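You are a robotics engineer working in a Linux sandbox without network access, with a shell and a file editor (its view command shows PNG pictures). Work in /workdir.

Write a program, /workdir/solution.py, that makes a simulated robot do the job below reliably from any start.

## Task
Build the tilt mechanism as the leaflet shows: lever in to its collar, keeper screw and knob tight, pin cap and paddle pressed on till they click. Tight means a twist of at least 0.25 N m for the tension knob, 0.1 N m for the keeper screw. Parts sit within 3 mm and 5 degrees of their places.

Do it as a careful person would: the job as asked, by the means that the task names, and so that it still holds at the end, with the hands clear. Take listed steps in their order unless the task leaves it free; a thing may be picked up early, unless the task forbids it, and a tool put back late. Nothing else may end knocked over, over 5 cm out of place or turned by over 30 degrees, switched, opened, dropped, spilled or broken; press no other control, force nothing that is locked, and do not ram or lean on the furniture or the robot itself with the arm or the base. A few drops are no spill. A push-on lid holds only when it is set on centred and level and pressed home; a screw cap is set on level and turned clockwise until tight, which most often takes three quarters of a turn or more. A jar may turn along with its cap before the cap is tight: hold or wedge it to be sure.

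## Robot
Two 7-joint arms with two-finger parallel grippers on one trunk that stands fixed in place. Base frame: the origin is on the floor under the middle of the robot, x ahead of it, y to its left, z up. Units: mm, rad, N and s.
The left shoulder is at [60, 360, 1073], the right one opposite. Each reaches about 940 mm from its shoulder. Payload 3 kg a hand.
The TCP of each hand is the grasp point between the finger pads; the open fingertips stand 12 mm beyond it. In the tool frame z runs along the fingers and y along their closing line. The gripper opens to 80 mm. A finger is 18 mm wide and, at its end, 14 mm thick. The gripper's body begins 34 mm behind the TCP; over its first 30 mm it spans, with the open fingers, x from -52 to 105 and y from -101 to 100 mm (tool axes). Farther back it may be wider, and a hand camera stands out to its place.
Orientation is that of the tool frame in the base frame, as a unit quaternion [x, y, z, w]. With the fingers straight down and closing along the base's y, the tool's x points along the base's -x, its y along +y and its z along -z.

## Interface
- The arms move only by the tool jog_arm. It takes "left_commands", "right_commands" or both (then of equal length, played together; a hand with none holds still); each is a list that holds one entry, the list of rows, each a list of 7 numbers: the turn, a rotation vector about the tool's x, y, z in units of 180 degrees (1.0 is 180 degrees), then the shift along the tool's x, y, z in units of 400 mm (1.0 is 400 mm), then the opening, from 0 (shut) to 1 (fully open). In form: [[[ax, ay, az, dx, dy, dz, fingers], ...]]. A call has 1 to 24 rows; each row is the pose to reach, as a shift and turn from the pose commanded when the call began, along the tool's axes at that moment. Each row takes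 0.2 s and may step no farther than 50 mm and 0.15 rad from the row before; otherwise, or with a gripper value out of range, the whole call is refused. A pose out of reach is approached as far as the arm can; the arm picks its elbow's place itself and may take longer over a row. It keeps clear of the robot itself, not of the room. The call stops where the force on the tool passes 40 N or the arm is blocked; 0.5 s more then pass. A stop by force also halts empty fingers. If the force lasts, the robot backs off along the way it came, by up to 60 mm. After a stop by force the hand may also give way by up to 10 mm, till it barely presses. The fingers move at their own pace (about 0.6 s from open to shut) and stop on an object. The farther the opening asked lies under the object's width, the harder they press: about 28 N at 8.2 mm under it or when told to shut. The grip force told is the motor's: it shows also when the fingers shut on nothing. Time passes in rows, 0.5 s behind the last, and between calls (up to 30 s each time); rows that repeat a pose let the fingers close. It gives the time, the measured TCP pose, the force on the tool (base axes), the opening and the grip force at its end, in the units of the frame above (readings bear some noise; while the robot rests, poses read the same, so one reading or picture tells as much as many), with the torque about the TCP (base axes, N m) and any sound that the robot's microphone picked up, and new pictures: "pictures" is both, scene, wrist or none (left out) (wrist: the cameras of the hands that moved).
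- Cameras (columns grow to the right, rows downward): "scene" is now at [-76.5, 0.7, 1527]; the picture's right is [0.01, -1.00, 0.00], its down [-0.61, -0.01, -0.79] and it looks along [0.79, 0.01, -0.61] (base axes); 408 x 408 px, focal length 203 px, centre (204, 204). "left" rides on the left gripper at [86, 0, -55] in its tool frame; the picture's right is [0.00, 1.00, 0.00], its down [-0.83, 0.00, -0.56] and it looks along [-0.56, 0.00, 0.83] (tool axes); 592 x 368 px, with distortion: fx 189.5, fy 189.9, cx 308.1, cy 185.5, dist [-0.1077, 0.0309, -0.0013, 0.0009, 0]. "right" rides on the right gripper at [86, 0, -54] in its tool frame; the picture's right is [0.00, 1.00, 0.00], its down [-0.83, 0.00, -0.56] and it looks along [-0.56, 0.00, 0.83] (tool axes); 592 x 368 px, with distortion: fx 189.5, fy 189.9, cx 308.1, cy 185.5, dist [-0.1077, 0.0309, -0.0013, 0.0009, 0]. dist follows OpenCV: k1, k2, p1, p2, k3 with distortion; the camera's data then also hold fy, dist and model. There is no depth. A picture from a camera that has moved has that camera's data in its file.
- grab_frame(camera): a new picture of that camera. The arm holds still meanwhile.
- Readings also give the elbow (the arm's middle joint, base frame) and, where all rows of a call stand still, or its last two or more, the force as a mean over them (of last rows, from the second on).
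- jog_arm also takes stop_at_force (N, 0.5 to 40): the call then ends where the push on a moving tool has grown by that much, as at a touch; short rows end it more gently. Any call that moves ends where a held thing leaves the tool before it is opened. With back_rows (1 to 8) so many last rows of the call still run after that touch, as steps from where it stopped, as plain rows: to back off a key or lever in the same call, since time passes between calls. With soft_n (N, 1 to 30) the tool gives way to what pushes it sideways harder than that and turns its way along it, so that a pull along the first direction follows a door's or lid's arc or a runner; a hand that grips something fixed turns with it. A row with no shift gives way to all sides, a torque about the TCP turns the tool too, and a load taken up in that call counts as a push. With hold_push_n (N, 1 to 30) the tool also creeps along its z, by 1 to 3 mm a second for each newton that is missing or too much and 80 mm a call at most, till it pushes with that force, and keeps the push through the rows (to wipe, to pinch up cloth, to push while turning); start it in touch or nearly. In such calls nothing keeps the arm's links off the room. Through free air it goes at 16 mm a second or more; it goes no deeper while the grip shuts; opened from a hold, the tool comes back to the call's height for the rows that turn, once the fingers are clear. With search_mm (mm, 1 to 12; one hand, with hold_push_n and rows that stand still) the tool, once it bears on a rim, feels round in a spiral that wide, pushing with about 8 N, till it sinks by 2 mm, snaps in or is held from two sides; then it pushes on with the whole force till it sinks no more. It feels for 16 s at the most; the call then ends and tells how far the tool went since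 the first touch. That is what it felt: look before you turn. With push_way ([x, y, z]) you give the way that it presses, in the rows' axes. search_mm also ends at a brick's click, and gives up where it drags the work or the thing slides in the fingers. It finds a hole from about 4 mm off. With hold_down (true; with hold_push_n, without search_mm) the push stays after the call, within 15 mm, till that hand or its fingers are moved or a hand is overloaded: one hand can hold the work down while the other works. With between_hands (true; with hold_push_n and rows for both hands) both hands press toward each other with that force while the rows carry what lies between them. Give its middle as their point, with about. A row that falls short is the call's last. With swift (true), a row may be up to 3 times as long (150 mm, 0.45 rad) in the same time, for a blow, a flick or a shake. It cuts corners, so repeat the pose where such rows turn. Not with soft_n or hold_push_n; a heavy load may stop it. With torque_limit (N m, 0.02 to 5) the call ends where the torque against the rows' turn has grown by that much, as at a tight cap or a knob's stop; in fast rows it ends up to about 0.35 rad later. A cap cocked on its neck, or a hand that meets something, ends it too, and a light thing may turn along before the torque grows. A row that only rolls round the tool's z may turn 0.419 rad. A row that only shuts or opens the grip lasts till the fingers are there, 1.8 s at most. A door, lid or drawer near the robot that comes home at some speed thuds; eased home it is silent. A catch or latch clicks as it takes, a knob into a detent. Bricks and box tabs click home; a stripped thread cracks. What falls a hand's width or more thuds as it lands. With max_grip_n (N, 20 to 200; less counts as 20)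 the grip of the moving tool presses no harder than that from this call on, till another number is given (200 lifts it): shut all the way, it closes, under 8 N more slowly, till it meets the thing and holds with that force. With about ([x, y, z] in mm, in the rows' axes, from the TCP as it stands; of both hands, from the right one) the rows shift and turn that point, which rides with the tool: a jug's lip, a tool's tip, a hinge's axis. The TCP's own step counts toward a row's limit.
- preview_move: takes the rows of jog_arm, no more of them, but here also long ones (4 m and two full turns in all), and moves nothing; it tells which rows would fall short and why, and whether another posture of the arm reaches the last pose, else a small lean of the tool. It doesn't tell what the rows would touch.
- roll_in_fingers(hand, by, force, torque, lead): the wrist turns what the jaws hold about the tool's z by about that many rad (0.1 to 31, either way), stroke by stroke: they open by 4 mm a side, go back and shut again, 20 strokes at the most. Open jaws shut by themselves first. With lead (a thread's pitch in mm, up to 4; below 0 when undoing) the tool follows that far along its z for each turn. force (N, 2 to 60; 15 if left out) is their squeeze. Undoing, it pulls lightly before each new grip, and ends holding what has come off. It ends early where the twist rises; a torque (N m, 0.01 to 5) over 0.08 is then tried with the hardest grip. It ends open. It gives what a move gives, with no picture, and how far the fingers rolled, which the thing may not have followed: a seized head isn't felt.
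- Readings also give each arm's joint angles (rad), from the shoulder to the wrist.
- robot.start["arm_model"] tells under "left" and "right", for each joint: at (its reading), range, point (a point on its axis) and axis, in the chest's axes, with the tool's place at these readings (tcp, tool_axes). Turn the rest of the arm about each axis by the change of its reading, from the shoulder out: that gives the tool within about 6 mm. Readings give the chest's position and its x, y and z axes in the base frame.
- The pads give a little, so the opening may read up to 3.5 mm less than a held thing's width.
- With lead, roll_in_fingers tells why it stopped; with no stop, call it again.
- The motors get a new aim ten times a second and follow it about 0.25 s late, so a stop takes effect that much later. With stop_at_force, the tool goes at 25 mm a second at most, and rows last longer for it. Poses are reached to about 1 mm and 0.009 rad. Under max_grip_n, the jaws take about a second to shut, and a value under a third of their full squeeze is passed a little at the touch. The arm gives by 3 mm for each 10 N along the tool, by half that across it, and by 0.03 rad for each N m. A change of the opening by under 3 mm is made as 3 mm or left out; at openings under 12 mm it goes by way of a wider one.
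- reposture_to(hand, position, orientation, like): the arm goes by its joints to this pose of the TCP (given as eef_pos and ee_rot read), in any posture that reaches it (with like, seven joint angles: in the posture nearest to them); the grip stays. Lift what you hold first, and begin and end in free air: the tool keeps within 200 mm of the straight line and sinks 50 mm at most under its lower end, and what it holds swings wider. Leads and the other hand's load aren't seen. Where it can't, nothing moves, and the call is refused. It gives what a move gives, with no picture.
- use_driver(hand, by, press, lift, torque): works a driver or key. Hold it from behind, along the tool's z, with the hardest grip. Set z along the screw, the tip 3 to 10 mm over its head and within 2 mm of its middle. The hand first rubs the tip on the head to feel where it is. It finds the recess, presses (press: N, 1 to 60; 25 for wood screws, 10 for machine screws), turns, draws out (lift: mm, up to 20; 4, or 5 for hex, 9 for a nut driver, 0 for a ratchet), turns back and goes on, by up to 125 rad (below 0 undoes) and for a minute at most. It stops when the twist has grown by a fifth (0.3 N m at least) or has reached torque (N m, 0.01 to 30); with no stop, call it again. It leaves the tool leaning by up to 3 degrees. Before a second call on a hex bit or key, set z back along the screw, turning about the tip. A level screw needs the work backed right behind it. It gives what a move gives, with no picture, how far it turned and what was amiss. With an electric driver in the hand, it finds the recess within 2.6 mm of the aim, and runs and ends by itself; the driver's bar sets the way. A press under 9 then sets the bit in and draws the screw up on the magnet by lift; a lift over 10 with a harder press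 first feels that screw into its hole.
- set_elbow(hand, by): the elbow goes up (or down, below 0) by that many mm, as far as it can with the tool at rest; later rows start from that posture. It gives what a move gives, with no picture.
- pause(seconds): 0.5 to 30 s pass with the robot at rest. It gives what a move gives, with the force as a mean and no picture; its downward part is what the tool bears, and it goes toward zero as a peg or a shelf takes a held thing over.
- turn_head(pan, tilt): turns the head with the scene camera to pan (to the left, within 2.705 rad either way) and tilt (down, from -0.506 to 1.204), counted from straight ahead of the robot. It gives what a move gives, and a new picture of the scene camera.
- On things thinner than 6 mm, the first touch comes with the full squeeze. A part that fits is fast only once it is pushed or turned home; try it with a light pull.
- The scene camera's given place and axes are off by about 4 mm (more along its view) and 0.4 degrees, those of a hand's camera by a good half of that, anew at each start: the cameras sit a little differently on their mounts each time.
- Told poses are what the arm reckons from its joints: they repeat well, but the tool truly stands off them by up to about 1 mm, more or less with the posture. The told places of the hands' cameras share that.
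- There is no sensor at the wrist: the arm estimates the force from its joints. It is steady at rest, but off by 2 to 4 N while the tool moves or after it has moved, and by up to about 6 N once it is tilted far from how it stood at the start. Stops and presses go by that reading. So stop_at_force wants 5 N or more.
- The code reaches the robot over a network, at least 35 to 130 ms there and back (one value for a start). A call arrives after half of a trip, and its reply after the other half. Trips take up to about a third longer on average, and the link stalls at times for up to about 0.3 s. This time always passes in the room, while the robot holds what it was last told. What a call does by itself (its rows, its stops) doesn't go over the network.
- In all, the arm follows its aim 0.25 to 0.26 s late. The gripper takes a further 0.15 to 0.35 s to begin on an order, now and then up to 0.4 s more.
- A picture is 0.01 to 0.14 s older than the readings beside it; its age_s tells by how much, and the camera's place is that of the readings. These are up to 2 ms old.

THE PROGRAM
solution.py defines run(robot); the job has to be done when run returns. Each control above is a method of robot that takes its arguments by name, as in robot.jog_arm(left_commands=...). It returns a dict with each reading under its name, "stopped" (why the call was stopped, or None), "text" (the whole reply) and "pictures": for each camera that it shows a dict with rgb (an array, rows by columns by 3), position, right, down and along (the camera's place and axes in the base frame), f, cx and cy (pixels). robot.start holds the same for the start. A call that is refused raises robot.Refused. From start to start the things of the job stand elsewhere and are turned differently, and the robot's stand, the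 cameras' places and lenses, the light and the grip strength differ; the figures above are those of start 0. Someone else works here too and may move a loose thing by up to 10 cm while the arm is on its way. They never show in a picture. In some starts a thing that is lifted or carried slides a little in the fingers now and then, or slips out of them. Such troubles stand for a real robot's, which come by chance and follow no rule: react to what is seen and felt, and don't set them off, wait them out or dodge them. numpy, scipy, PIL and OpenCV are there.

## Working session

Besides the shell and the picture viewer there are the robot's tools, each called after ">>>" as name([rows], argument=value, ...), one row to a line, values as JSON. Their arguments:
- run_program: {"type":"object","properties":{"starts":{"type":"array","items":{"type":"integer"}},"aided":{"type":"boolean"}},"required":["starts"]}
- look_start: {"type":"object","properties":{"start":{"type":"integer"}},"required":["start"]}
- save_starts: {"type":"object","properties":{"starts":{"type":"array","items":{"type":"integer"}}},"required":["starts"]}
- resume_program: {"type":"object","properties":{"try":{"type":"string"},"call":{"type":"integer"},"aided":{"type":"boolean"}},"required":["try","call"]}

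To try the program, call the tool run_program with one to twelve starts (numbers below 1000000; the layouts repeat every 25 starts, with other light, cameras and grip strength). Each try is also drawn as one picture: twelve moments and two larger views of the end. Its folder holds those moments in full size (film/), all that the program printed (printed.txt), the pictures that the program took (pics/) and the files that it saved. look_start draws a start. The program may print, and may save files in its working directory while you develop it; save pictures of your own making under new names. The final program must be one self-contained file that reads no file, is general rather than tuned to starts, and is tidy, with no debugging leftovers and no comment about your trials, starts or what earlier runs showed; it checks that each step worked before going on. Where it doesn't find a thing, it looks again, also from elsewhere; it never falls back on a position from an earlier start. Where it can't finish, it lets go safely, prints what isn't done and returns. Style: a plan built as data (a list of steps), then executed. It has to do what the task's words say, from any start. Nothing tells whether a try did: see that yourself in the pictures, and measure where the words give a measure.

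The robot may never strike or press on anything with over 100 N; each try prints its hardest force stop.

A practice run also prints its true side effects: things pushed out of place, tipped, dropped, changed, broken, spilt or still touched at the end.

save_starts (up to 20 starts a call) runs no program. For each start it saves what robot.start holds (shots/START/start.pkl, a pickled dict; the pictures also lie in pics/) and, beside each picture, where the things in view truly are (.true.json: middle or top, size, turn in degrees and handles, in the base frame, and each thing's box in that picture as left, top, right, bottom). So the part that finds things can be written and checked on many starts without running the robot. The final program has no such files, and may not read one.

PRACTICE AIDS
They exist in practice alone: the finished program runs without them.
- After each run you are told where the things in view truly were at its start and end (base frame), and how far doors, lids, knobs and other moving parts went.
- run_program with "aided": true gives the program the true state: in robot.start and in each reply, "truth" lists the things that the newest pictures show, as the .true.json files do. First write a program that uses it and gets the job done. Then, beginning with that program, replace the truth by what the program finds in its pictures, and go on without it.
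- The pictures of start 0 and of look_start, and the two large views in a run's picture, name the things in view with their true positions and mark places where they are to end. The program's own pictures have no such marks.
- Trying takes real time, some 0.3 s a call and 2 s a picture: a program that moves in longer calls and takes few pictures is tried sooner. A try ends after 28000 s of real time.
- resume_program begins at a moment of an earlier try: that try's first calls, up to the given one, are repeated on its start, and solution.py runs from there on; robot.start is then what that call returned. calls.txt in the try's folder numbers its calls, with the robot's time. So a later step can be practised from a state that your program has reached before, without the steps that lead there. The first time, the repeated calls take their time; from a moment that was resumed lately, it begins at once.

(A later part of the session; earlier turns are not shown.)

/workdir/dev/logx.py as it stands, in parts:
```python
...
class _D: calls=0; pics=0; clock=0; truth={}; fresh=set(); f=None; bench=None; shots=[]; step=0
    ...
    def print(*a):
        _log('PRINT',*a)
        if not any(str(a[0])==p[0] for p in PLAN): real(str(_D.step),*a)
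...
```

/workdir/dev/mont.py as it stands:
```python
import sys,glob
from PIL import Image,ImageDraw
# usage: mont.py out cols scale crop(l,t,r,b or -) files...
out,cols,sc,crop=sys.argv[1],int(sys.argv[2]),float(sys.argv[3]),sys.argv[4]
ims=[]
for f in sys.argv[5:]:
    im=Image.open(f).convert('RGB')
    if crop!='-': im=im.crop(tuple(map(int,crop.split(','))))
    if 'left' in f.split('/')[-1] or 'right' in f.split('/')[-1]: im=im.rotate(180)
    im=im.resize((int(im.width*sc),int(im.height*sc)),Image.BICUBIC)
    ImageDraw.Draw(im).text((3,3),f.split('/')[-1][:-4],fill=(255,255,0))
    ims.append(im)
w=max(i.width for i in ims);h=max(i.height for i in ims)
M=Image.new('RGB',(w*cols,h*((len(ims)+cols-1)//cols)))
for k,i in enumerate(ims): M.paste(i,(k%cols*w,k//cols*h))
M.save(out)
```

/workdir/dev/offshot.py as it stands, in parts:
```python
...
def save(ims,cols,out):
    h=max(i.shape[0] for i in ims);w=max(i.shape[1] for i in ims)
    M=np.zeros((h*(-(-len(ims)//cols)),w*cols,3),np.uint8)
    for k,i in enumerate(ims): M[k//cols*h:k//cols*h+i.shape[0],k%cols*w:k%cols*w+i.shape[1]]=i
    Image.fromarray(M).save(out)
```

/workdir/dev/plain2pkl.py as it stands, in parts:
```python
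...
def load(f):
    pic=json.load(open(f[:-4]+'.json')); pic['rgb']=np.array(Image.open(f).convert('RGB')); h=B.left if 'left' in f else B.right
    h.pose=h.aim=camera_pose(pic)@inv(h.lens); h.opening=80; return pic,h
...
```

View /workdir/tmp/m151.png

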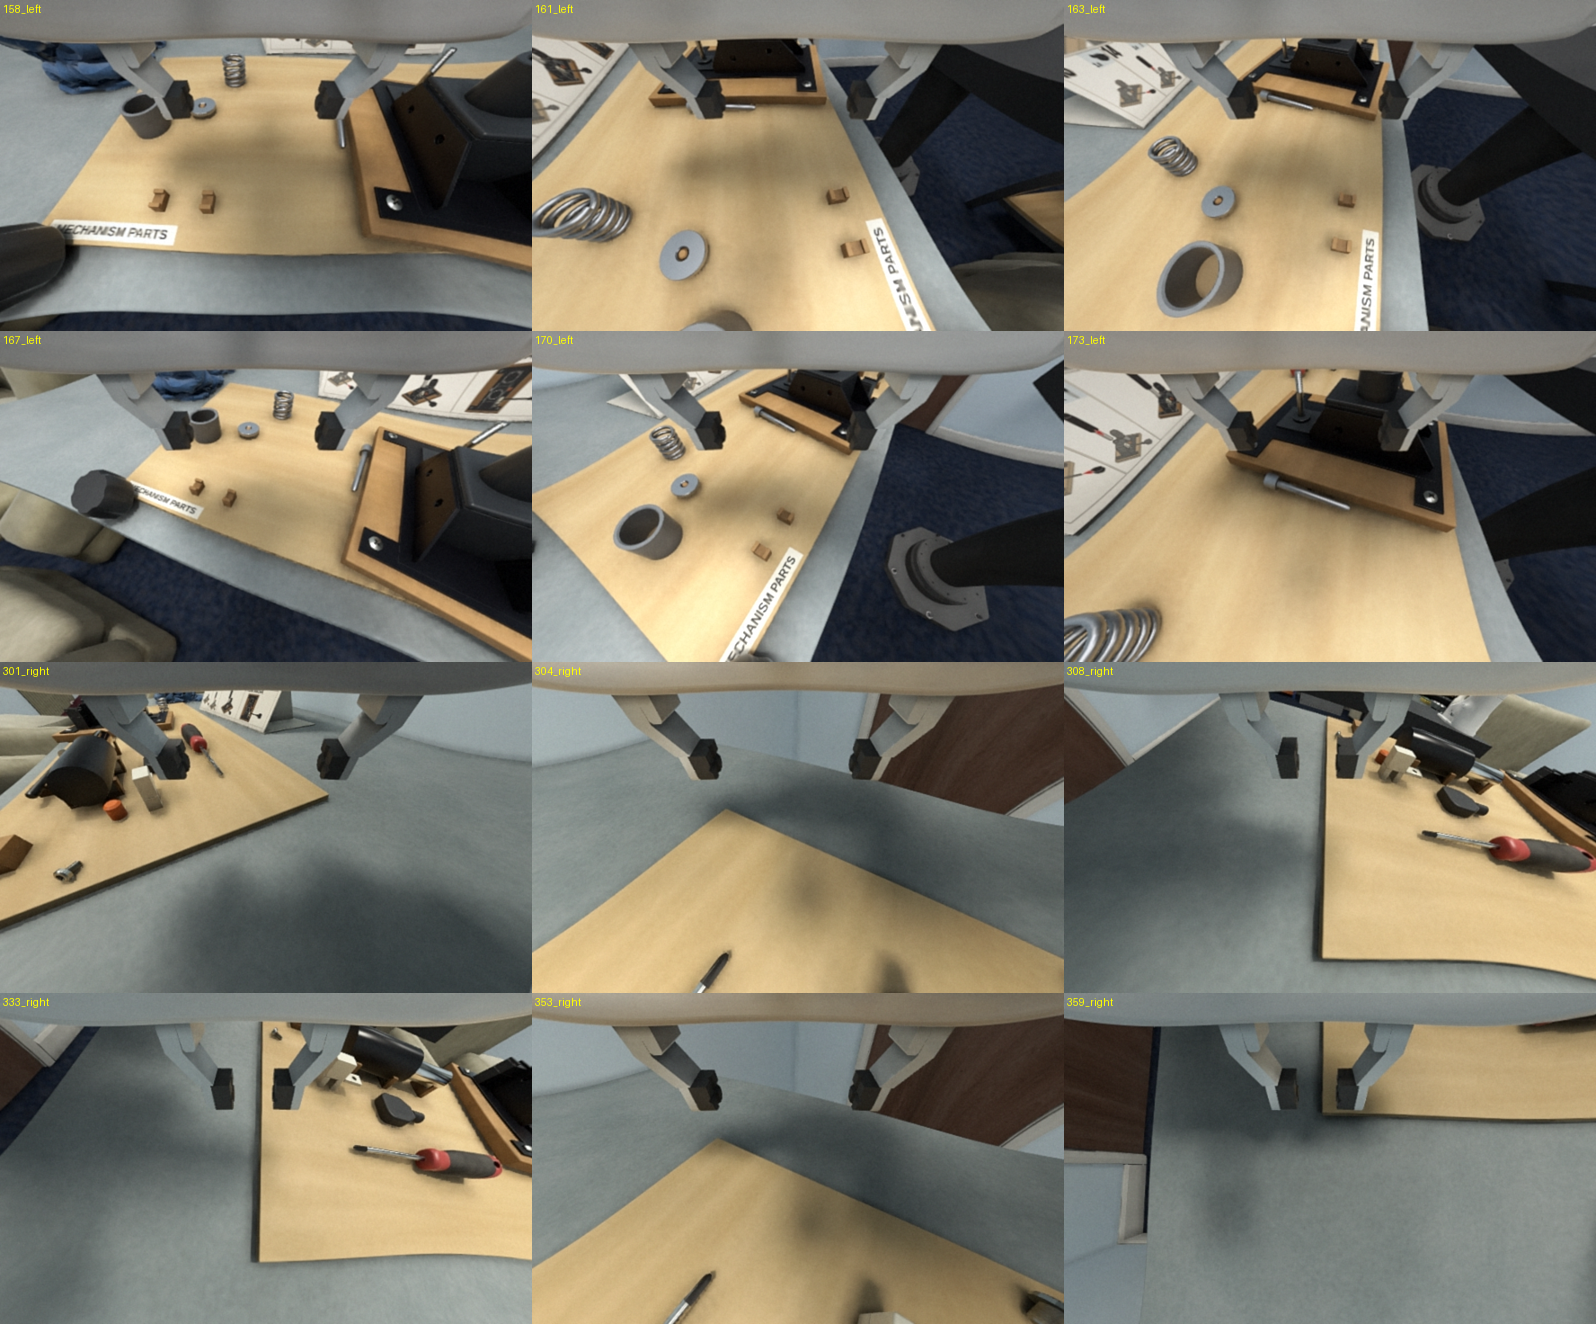

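```bash
cd /workdir && python3 - <<'E'
from PIL import Image,ImageDraw
import glob
ims=[]
for s in [150]+list(range(152,162)):
    fs=sorted(glob.glob(f'runs/065_start{s}/pics/*_*t.png'),key=lambda f:int(f.split('/')[-1].split('_')[0]))
    im=Image.open(fs[-1]).convert('RGB').rotate(180).resize((474,294)); ImageDraw.Draw(im).text((3,3),f'{s} '+fs[-1].split('/')[-1],fill=(255,255,0)); ims.append(im)
M=Image.new('RGB',(474*3,294*4))
for k,i in enumerate(ims): M.paste(i,(k%3*474,k//3*294))
M.save('tmp/ends.png')
E
grep -c "does not sit straight" runs/06[0-5]*/printed.txt | grep -v ":0"; grep -c "did not get hold of the screwdriver" runs/06[0-5]*/printed.txt | grep -v ":0"; cat dev/logx.py | head -70
```

```text
runs/060_start88/printed.txt:1
runs/064_start131/printed.txt:1
runs/065_start153/printed.txt:1
runs/065_start156/printed.txt:1
runs/064_start125/printed.txt:6
runs/065_start153/printed.txt:1
runs/065_start156/printed.txt:1


# ================================================================ DEV LOGGER (not part of the final program)
import pickle, os, json, time, traceback, sys
_NAMES={'mechanism plate':'plate','rubber stop':'stop','rocker housing':'housing','pivot pin':'pin','tension spring':'spring','spring sleeve':'sleeve','spring washer':'washer','height lever':'lever','lever keeper':'keeper','short gas lift':'gas lift','pin cap':'cap','tension knob':'knob','height paddle':'paddle','cross screwdriver':'screwdriver','keeper screw':'screw'}
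class _D: calls=0; pics=0; clock=0; truth={}; fresh=set(); f=None; bench=None; shots=[]; step=0
def _log(*a):
    if _D.f is None: _D.f=open('log.txt','a',buffering=1)
    _D.f.write('%4d %6.1f '%(_D.calls,_D.clock)+' '.join(str(x) for x in a)+'\n')
def _r(v,n=1): return np.round(np.asarray(v,float),n).tolist()
def _where(): return '>'.join(f.name for f in traceback.extract_stack()[:-2] if not f.name.startswith(('_','<')) and f.name not in('run','attempt','call','rows','line','main','wrapper'))[-70:]
def _err(name,pose):
    t=_D.truth.get(name)
    if t is None: return 'notruth'
    e=apply(pose,SHAPES[name].middle)-np.array(t['centre'])
    s='err%s'%_r(e)
    if name in('plate','housing','keeper'): s+=' dyaw %.1f'%((heading(pose)-t['yaw']-(-90 if name=='keeper' else 90)+180)%360-180)
    return s+(' tilt %.0f'%t.get('tilt',0))+('' if name in _D.fresh else ' STALE')
def _rel(name):
    t,p=_D.truth.get(name),_D.truth.get('plate')
    if not t or not p: return ''
    P=shift(p['centre'][0],p['centre'][1],749)@turn(Z,p['yaw']+90)
    return 'true-in-plate %s want %s'%(_r(apply(inv(P),t['centre'])),_r(apply(SEATS[name],SHAPES[name].middle)) if name in SEATS else '')
_call=Hand.call
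def _call2(self,control,**a):
    try: reply=_call(self,control,**a)
    finally: _D.calls+=1
    _D.clock=reply.get('clock',0)
    opts={k:(len(v[0]) if k.endswith('commands') else v) for k,v in a.items()}
    extra=[l for l in reply['text'].splitlines() if l.startswith('heard')] if control=='jog_arm' else [l for l in reply['text'].splitlines() if not l.startswith(('left_','right_','chest','head ','clock'))]
    _log(self.name[0],control[:4],str(opts).replace('_commands','').replace("'",'').replace('stop_at_force','saf'),'p',_r(self.pose[:3,3]),'z',_r(self.pose[:3,2],2),'F',_r(self.force),*(['M %.2f'%self.moment[2]] if 'hold_push_n' in a else []),'op %.1f'%self.opening,
         'q',_r(self.joints,1),'STOP:'+str(reply['stopped']) if reply['stopped'] else '',extra or '',_where())
    return reply
Hand.call=_call2
_track=Hand.track
def _track2(self,poses,stopped):
    _track(self,poses,stopped)
    if apart(poses[0],poses[-1])>.01:
        with open('track.txt','a') as f: f.write(json.dumps([_D.calls,self.name,bool(stopped),self.held,_r((poses[-1]-poses[-2])[:3,3],2),_r((self.pose-poses[-1])[:3,3],2),_r(rotvec(self.pose@inv(poses[-1])),2),_r(self.force),_r(self.doubt,2),round(apart(poses[0],poses[-1]),1)])+'\n')
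Hand.track=_track2
def _look(self):
    reply=self.robot.grab_frame(camera=self.name); _D.calls+=1; _D.pics+=1; _D.clock=reply.get('clock',_D.clock)
    _D.fresh=set()
    for x in reply.get('truth') or []:
        n=_NAMES.get(x['name'],x['name']); _D.truth[n]=x; _D.fresh.add(n)
    pic=reply['pictures'][self.name]; self.pose=camera_pose(pic)@inv(self.lens); shot=Shot(pic,self); shot.no=_D.calls; B=_D.bench
    os.makedirs('shots',exist_ok=True)
    pickle.dump(dict(pic={**pic,'rgb':cv2.imencode('.png',np.asarray(pic['rgb'],np.uint8))[1]},hand=self.name,truth=dict(_D.truth),fresh=_D.fresh,state=_state(B)),open('shots/%04d.pkl'%_D.calls,'wb'))
    _log(self.name[0],'LOOK',_where())
    return shot
Hand.look=_look
def _state(B):
    return dict(poses=dict(B.poses),mounted=dict(B.mounted),missing=dict(B.missing),watcher=B.watcher and B.watcher.name,homes=dict(B.homes),screw_tight=B.screw_tight,calls=_D.calls,step=_D.step,truth=dict(_D.truth),
        hands=[dict(mount=h.mount,wood=h.wood,held=h.held,grip=h.grip and dict(vars(h.grip)),sounds=list(h.sounds),barred=list(h.barred),aim=h.aim,asked=h.asked,doubt=h.doubt.copy(),move=h.move and (dict(vars(h.move.grip)),h.move.source),lens=h.lens,pose=h.pose,joints=h.joints,opening=h.opening) for h in B.hands])
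_fit=fit
def fit(shape,pose,shots,slack,*a,**k):
    f=_fit(shape,pose,shots,slack,*a,**k); who=sys._getframe(1).f_code.co_name
    if who not in('examine','<listcomp>','find_board','loosen','<genexpr>'):
        n=next(n for n,s in SHAPES.items() if s is shape)
        _log('  FIT',who,n,'shots',[getattr(s,'no',0) for s in shots],'sup %.2f n %d'%(f.support,f.count),'moved',_r(apply(f.pose,shape.middle)-apply(pose,shape.middle)),'turned',_r(rotvec(f.pose@inv(pose))),_err(n,f.pose))
    return f
_exam=Evidence.examine
def _exam2(self,name,pose):
    f=_exam(self,name,pose)
    if sys._getframe(1).f_code.co_name=='confirm': _log('  EXAM',name,'sup %.2f n %d'%(f.support,f.count),_err(name,f.pose))
    return f
Evidence.examine=_exam2
_search=Evidence.search
def _search2(self,name,*a,**k):
    t=time.process_time(); fits=_search(self,name,*a,**k)
```

View /workdir/tmp/ends.png

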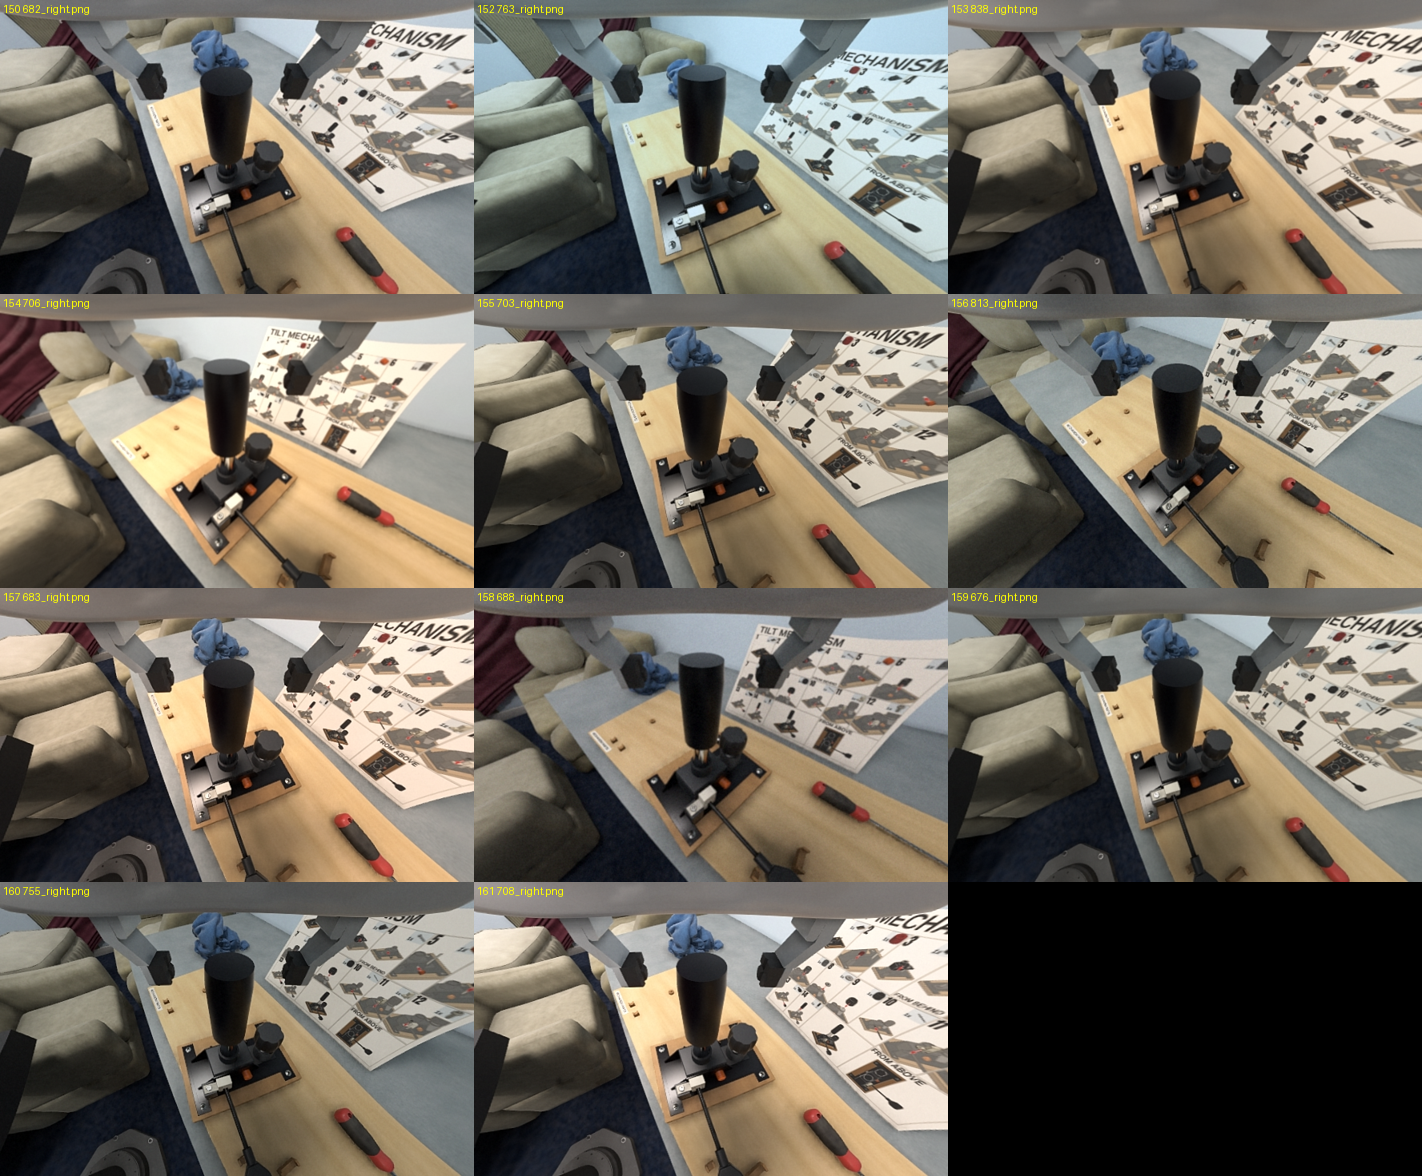

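```bash
cd /workdir && sed -n 70,140p dev/logx.py | cut -c1-260; for s in 153 156; do python3 - <<E
import glob,json,numpy as np
fs=sorted(glob.glob('runs/065_start$s/pics/*_*t.json'),key=lambda f:int(f.split('/')[-1].split('_')[0]))
print([(f.split('/')[-1][:5],*np.array(json.load(open(f))['position']).astype(int).tolist()) for f in fs if (480 if $s==153 else 440)<int(f.split('/')[-1].split('_')[0])<(690 if $s==153 else 650)])
E
done
```

```text
    t=time.process_time(); fits=_search(self,name,*a,**k)
    _log('  SEARCH',name,' | '.join('%.2f %s'%(f.support,_err(name,f.pose)) for f in distinct(name,fits)[:3]),'cpu %.1f'%(time.process_time()-t))
    return fits
Evidence.search=_search2
_scr=Evidence.scrutinise
def _scr2(self,name,*a):
    f=_scr(self,name,*a); _log('  SCRUT',name,[s.no for s in self.shots],'sup %.2f'%f.support,_err(name,f.pose),_r(apply(f.pose,SHAPES[name].middle),0),_r(f.pose[:3,2],2)); return f
Evidence.scrutinise=_scr2
_confirm=confirm
def confirm(B,name,pose,least):
    f=_confirm(B,name,pose,least); ok=name in B.poses; _log('  CONFIRM',name,ok,'sup %.2f'%f.support,_err(name,B.poses[name]) if ok else '', 'z',_r(B.poses[name][:3,2],2) if ok else ''); return f
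_pick=pick
def pick(B,m):
    _log('  PICK',m.name,m.hand.name,'grip',PARTS[m.name].grips.index(m.grip) if m.grip in PARTS[m.name].grips else 'S','w %.0f'%m.grip.width,'lean %.0f'%angle((m.source@m.grip.pose)[:3,2],-Z),'cost %.1f'%m.cost,'to',_r(m.target.pose[:3,3])); return _pick(B,m)
_seat=check_seat
def check_seat(B,h,name):
    try: return _seat(B,h,name)
    finally: _log('  SEAT',name,name in B.mounted,_rel(name))
_insert=insert
def insert(B,h,spin):
    name=h.held
    try: return _insert(B,h,spin)
    finally: _log('  INSERTED',name,name in B.mounted,'in seat frame',_r((inv(B.seat(name))@h.pose@inv(h.grip.pose))[:3,3]))
_seated=seated
def seated(B,name,shots):
    p=_seated(B,name,shots); _log('  SEATED',name,p is not None,[s.no for s in shots],_rel(name)); return p
_stroke=stroke
def stroke(B,h,nudge):
    r=_stroke(B,h,nudge); t=_D.truth.get('screw',{'centre':'','yaw':''})
    _log('  STROKE height %.1f'%r[0],r[1],'stray',_r(r[2][:2]),'screw',t['centre'],t['yaw'],'op %.1f'%h.opening); return r
_ftip=find_tip
def find_tip(shot,length):
    t=_ftip(shot,length); _log('  TIP',None if t is None else _r(t),'op %.1f'%shot.opening); return t
_load=check_load
def check_load(B,h,shot):
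    before=B.pose(h.held); _load(B,h,shot); _log('  LOAD',h.held,'moved',_r((B.pose(h.held)-before)[:3,3]),_err(h.held,B.pose(h.held)))
_cal=calibrate
def calibrate(h,*a):
    p=_cal(h,*a); _log('  MOUNT',h.name,_r(h.mount,2),'' if p is None else _err('plate',p)); return p
_tinit=Trouble.__init__
def _tinit2(self,*a): _tinit(self,*a); _log('TROUBLE',*a,_where())
Trouble.__init__=_tinit2
_carry=attempt
def attempt(B,action,*a):
    _D.bench=B; k=next((i for i,p in enumerate(PLAN) if p[1] is action and p[2:]==a),-1)
    _log('==== STEP',k,action.__name__,*(a if k>=0 else ()),'cpu %.0f'%time.process_time())
    if k>=0:
        _D.step=k
        if not os.path.exists('state%02d.pkl'%k): pickle.dump(_state(B),open('state%02d.pkl'%k,'wb'))
    if _D.step>_CFG.get('until',99): raise SystemExit
    return _carry(B,action,*a)
_CFG=json.load(open('/workdir/tmp/cfg.json')) if os.path.exists('/workdir/tmp/cfg.json') else {}
_binit=Bench.__init__
def _binit2(B,robot):
    if 'state' in _CFG:
        first=pickle.load(open(_CFG['start'],'rb'))
        for k in('arm_model','pictures'): robot.start[k]=first[k]
    else: pickle.dump({k:robot.start[k] for k in robot.start},open('start.pkl','wb'))
    _binit(B,robot); _D.bench=B
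    for x in robot.start.get('truth') or []: _D.truth[_NAMES.get(x['name'],x['name'])]=x
    if 'state' in _CFG:
        s=pickle.load(open(_CFG['state'],'rb')); _D.calls=s['calls']; _D.truth=s['truth']
        B.poses,B.mounted,B.missing,B.homes=s["poses"],s["mounted"],s.get("missing",{}),s.get("homes",{}); B.screw_tight=s.get("screw_tight",False); B.watcher=s['watcher'] and getattr(B,s['watcher'])
        for h,d in zip(B.hands,s['hands']):
            for k in('mount','wood','held','sounds','barred','aim','asked','lens','doubt'): setattr(h,k,d[k])
            h.move=d['move'] and Move(0,h,h.held,Grip(**d['move'][0]),d['move'][1],None)
            h.grip=d['grip'] and Grip(**d['grip'])
Bench.__init__=_binit2
_run=run
def run(robot):
    global print
[('484_r', 576, -26, 930), ('486_r', 718, -206, 943), ('488_r', 855, -369, 942), ('492_r', 831, -303, 838), ('498_r', 680, -111, 976), ('501_l', 593, 100, 1093), ('513_l', 651, 244, 1027), ('517_l', 579, -45, 1070), ('523_l', 698, -13, 1053), ('530_l', 649, 245, 1043), ('541_l', 650, 244, 1025), ('549_l', 643, 245, 1025), ('553_l', 576, -43, 1066), ('559_l', 694, -21, 1049), ('567_l', 647, 244, 1025), ('579_r', 577, -28, 929), ('581_r', 568, -19, 919), ('585_l', 612, 273, 941), ('587_l', 633, 153, 941), ('589_l', 643, 412, 916), ('594_l', 446, 318, 830), ('604_r', 576, -28, 930), ('606_r', 568, -18, 919), ('610_l', 502, 302, 945), ('612_l', 556, 155, 945), ('614_l', 529, 432, 884), ('618_l', 456, 201, 831), ('627_l', 679, 104, 1082), ('630_r', 680, -155, 1006), ('640_r', 680, -112, 976), ('642_l', 596, 105, 1086), ('653_l', 649, 243, 1029), ('657_l', 581, -45, 1072), ('663_l', 698, -12, 1048), ('666_l', 570, -38, 1056), ('672_l', 691, -23, 1051), ('680_l', 650, 243, 1032)]
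[('442_r', 483, -278, 859), ('449_r', 529, -414, 829), ('457_r', 591, -455, 848), ('460_r', 610, -443, 847), ('464_r', 611, -478, 848), ('468_r', 517, -433, 858), ('477_r', 582, 70, 929), ('485_r', 564, 26, 919), ('487_r', 595, -1, 929), ('489_r', 713, -200, 943), ('491_r', 855, -318, 943), ('495_r', 822, -254, 838), ('501_r', 679, -111, 977), ('505_l', 594, 93, 1103), ('516_l', 644, 290, 1028), ('520_l', 580, -3, 1069), ('527_l', 696, 27, 1048), ('530_l', 573, 3, 1057), ('537_l', 696, 26, 1046), ('540_l', 570, 2, 1054), ('546_l', 688, 16, 1051), ('555_l', 642, 290, 1030), ('565_l', 644, 288, 1024), ('569_l', 580, -5, 1067), ('578_l', 701, 36, 1046), ('582_l', 571, 2, 1057), ('590_l', 690, 17, 1045), ('593_l', 568, 4, 1055), ('599_l', 689, 15, 1044), ('602_l', 568, 2, 1054), ('609_l', 689, 14, 1043), ('612_l', 568, 4, 1053), ('622_l', 686, 11, 1045), ('633_r', 598, -2, 929), ('635_r', 565, 25, 920), ('640_l', 605, 321, 941), ('642_l', 625, 201, 941), ('644_l', 611, 484, 909), ('648_l', 402, 349, 817)]
```

```bash
cd /workdir && P=runs/065_start153/pics; Q=runs/065_start156/pics; python3 dev/mont.py tmp/m153.png 3 0.85 - $P/530_left.png $P/567_left.png $P/585_left.png $P/594_left.png $P/610_left.png $P/618_left.png $Q/612_left.png $Q/622_left.png $Q/640_left.png $Q/648_left.png $(ls $Q/6[5-9]*_left.png | head -4 | sed -n '1p;4p'); sed -n '560,600p' runs/065_start153/calls.txt | cut -c1-60 | tr '\n' ';'
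```

```text
560 1382.1 s jog_arm;561 1384.8 s jog_arm;562 1384.9 s grab_frame;563 1387.6 s jog_arm;564 1389.0 s jog_arm;565 1390.6 s jog_arm;566 1392.2 s jog_arm;567 1395.0 s jog_arm;568 1400.4 s jog_arm;569 1404.4 s jog_arm;570 1404.5 s grab_frame;571 1406.2 s jog_arm;572 1410.7 s jog_arm;573 1410.8 s grab_frame;574 1413.8 s jog_arm;575 1415.5 s jog_arm;576 1417.1 s jog_arm;577 1419.5 s jog_arm;578 1420.9 s jog_arm;579 1426.5 s jog_arm;580 1427.5 s jog_arm;581 1432.9 s reposture_to;582 1433.8 s jog_arm;583 1433.9 s grab_frame;584 1437.8 s jog_arm;585 1437.9 s grab_frame;586 1440.8 s jog_arm;587 1442.4 s jog_arm;588 1444.0 s jog_arm;589 1446.5 s jog_arm;590 1447.9 s jog_arm;591 1452.2 s jog_arm;592 1456.0 s jog_arm;593 1459.6 s jog_arm;594 1461.2 s jog_arm;595 1461.3 s grab_frame;596 1465.4 s jog_arm;597 1466.6 s jog_arm;598 1468.6 s jog_arm;599 1468.7 s grab_frame;600 1473.3 s jog_arm;
```

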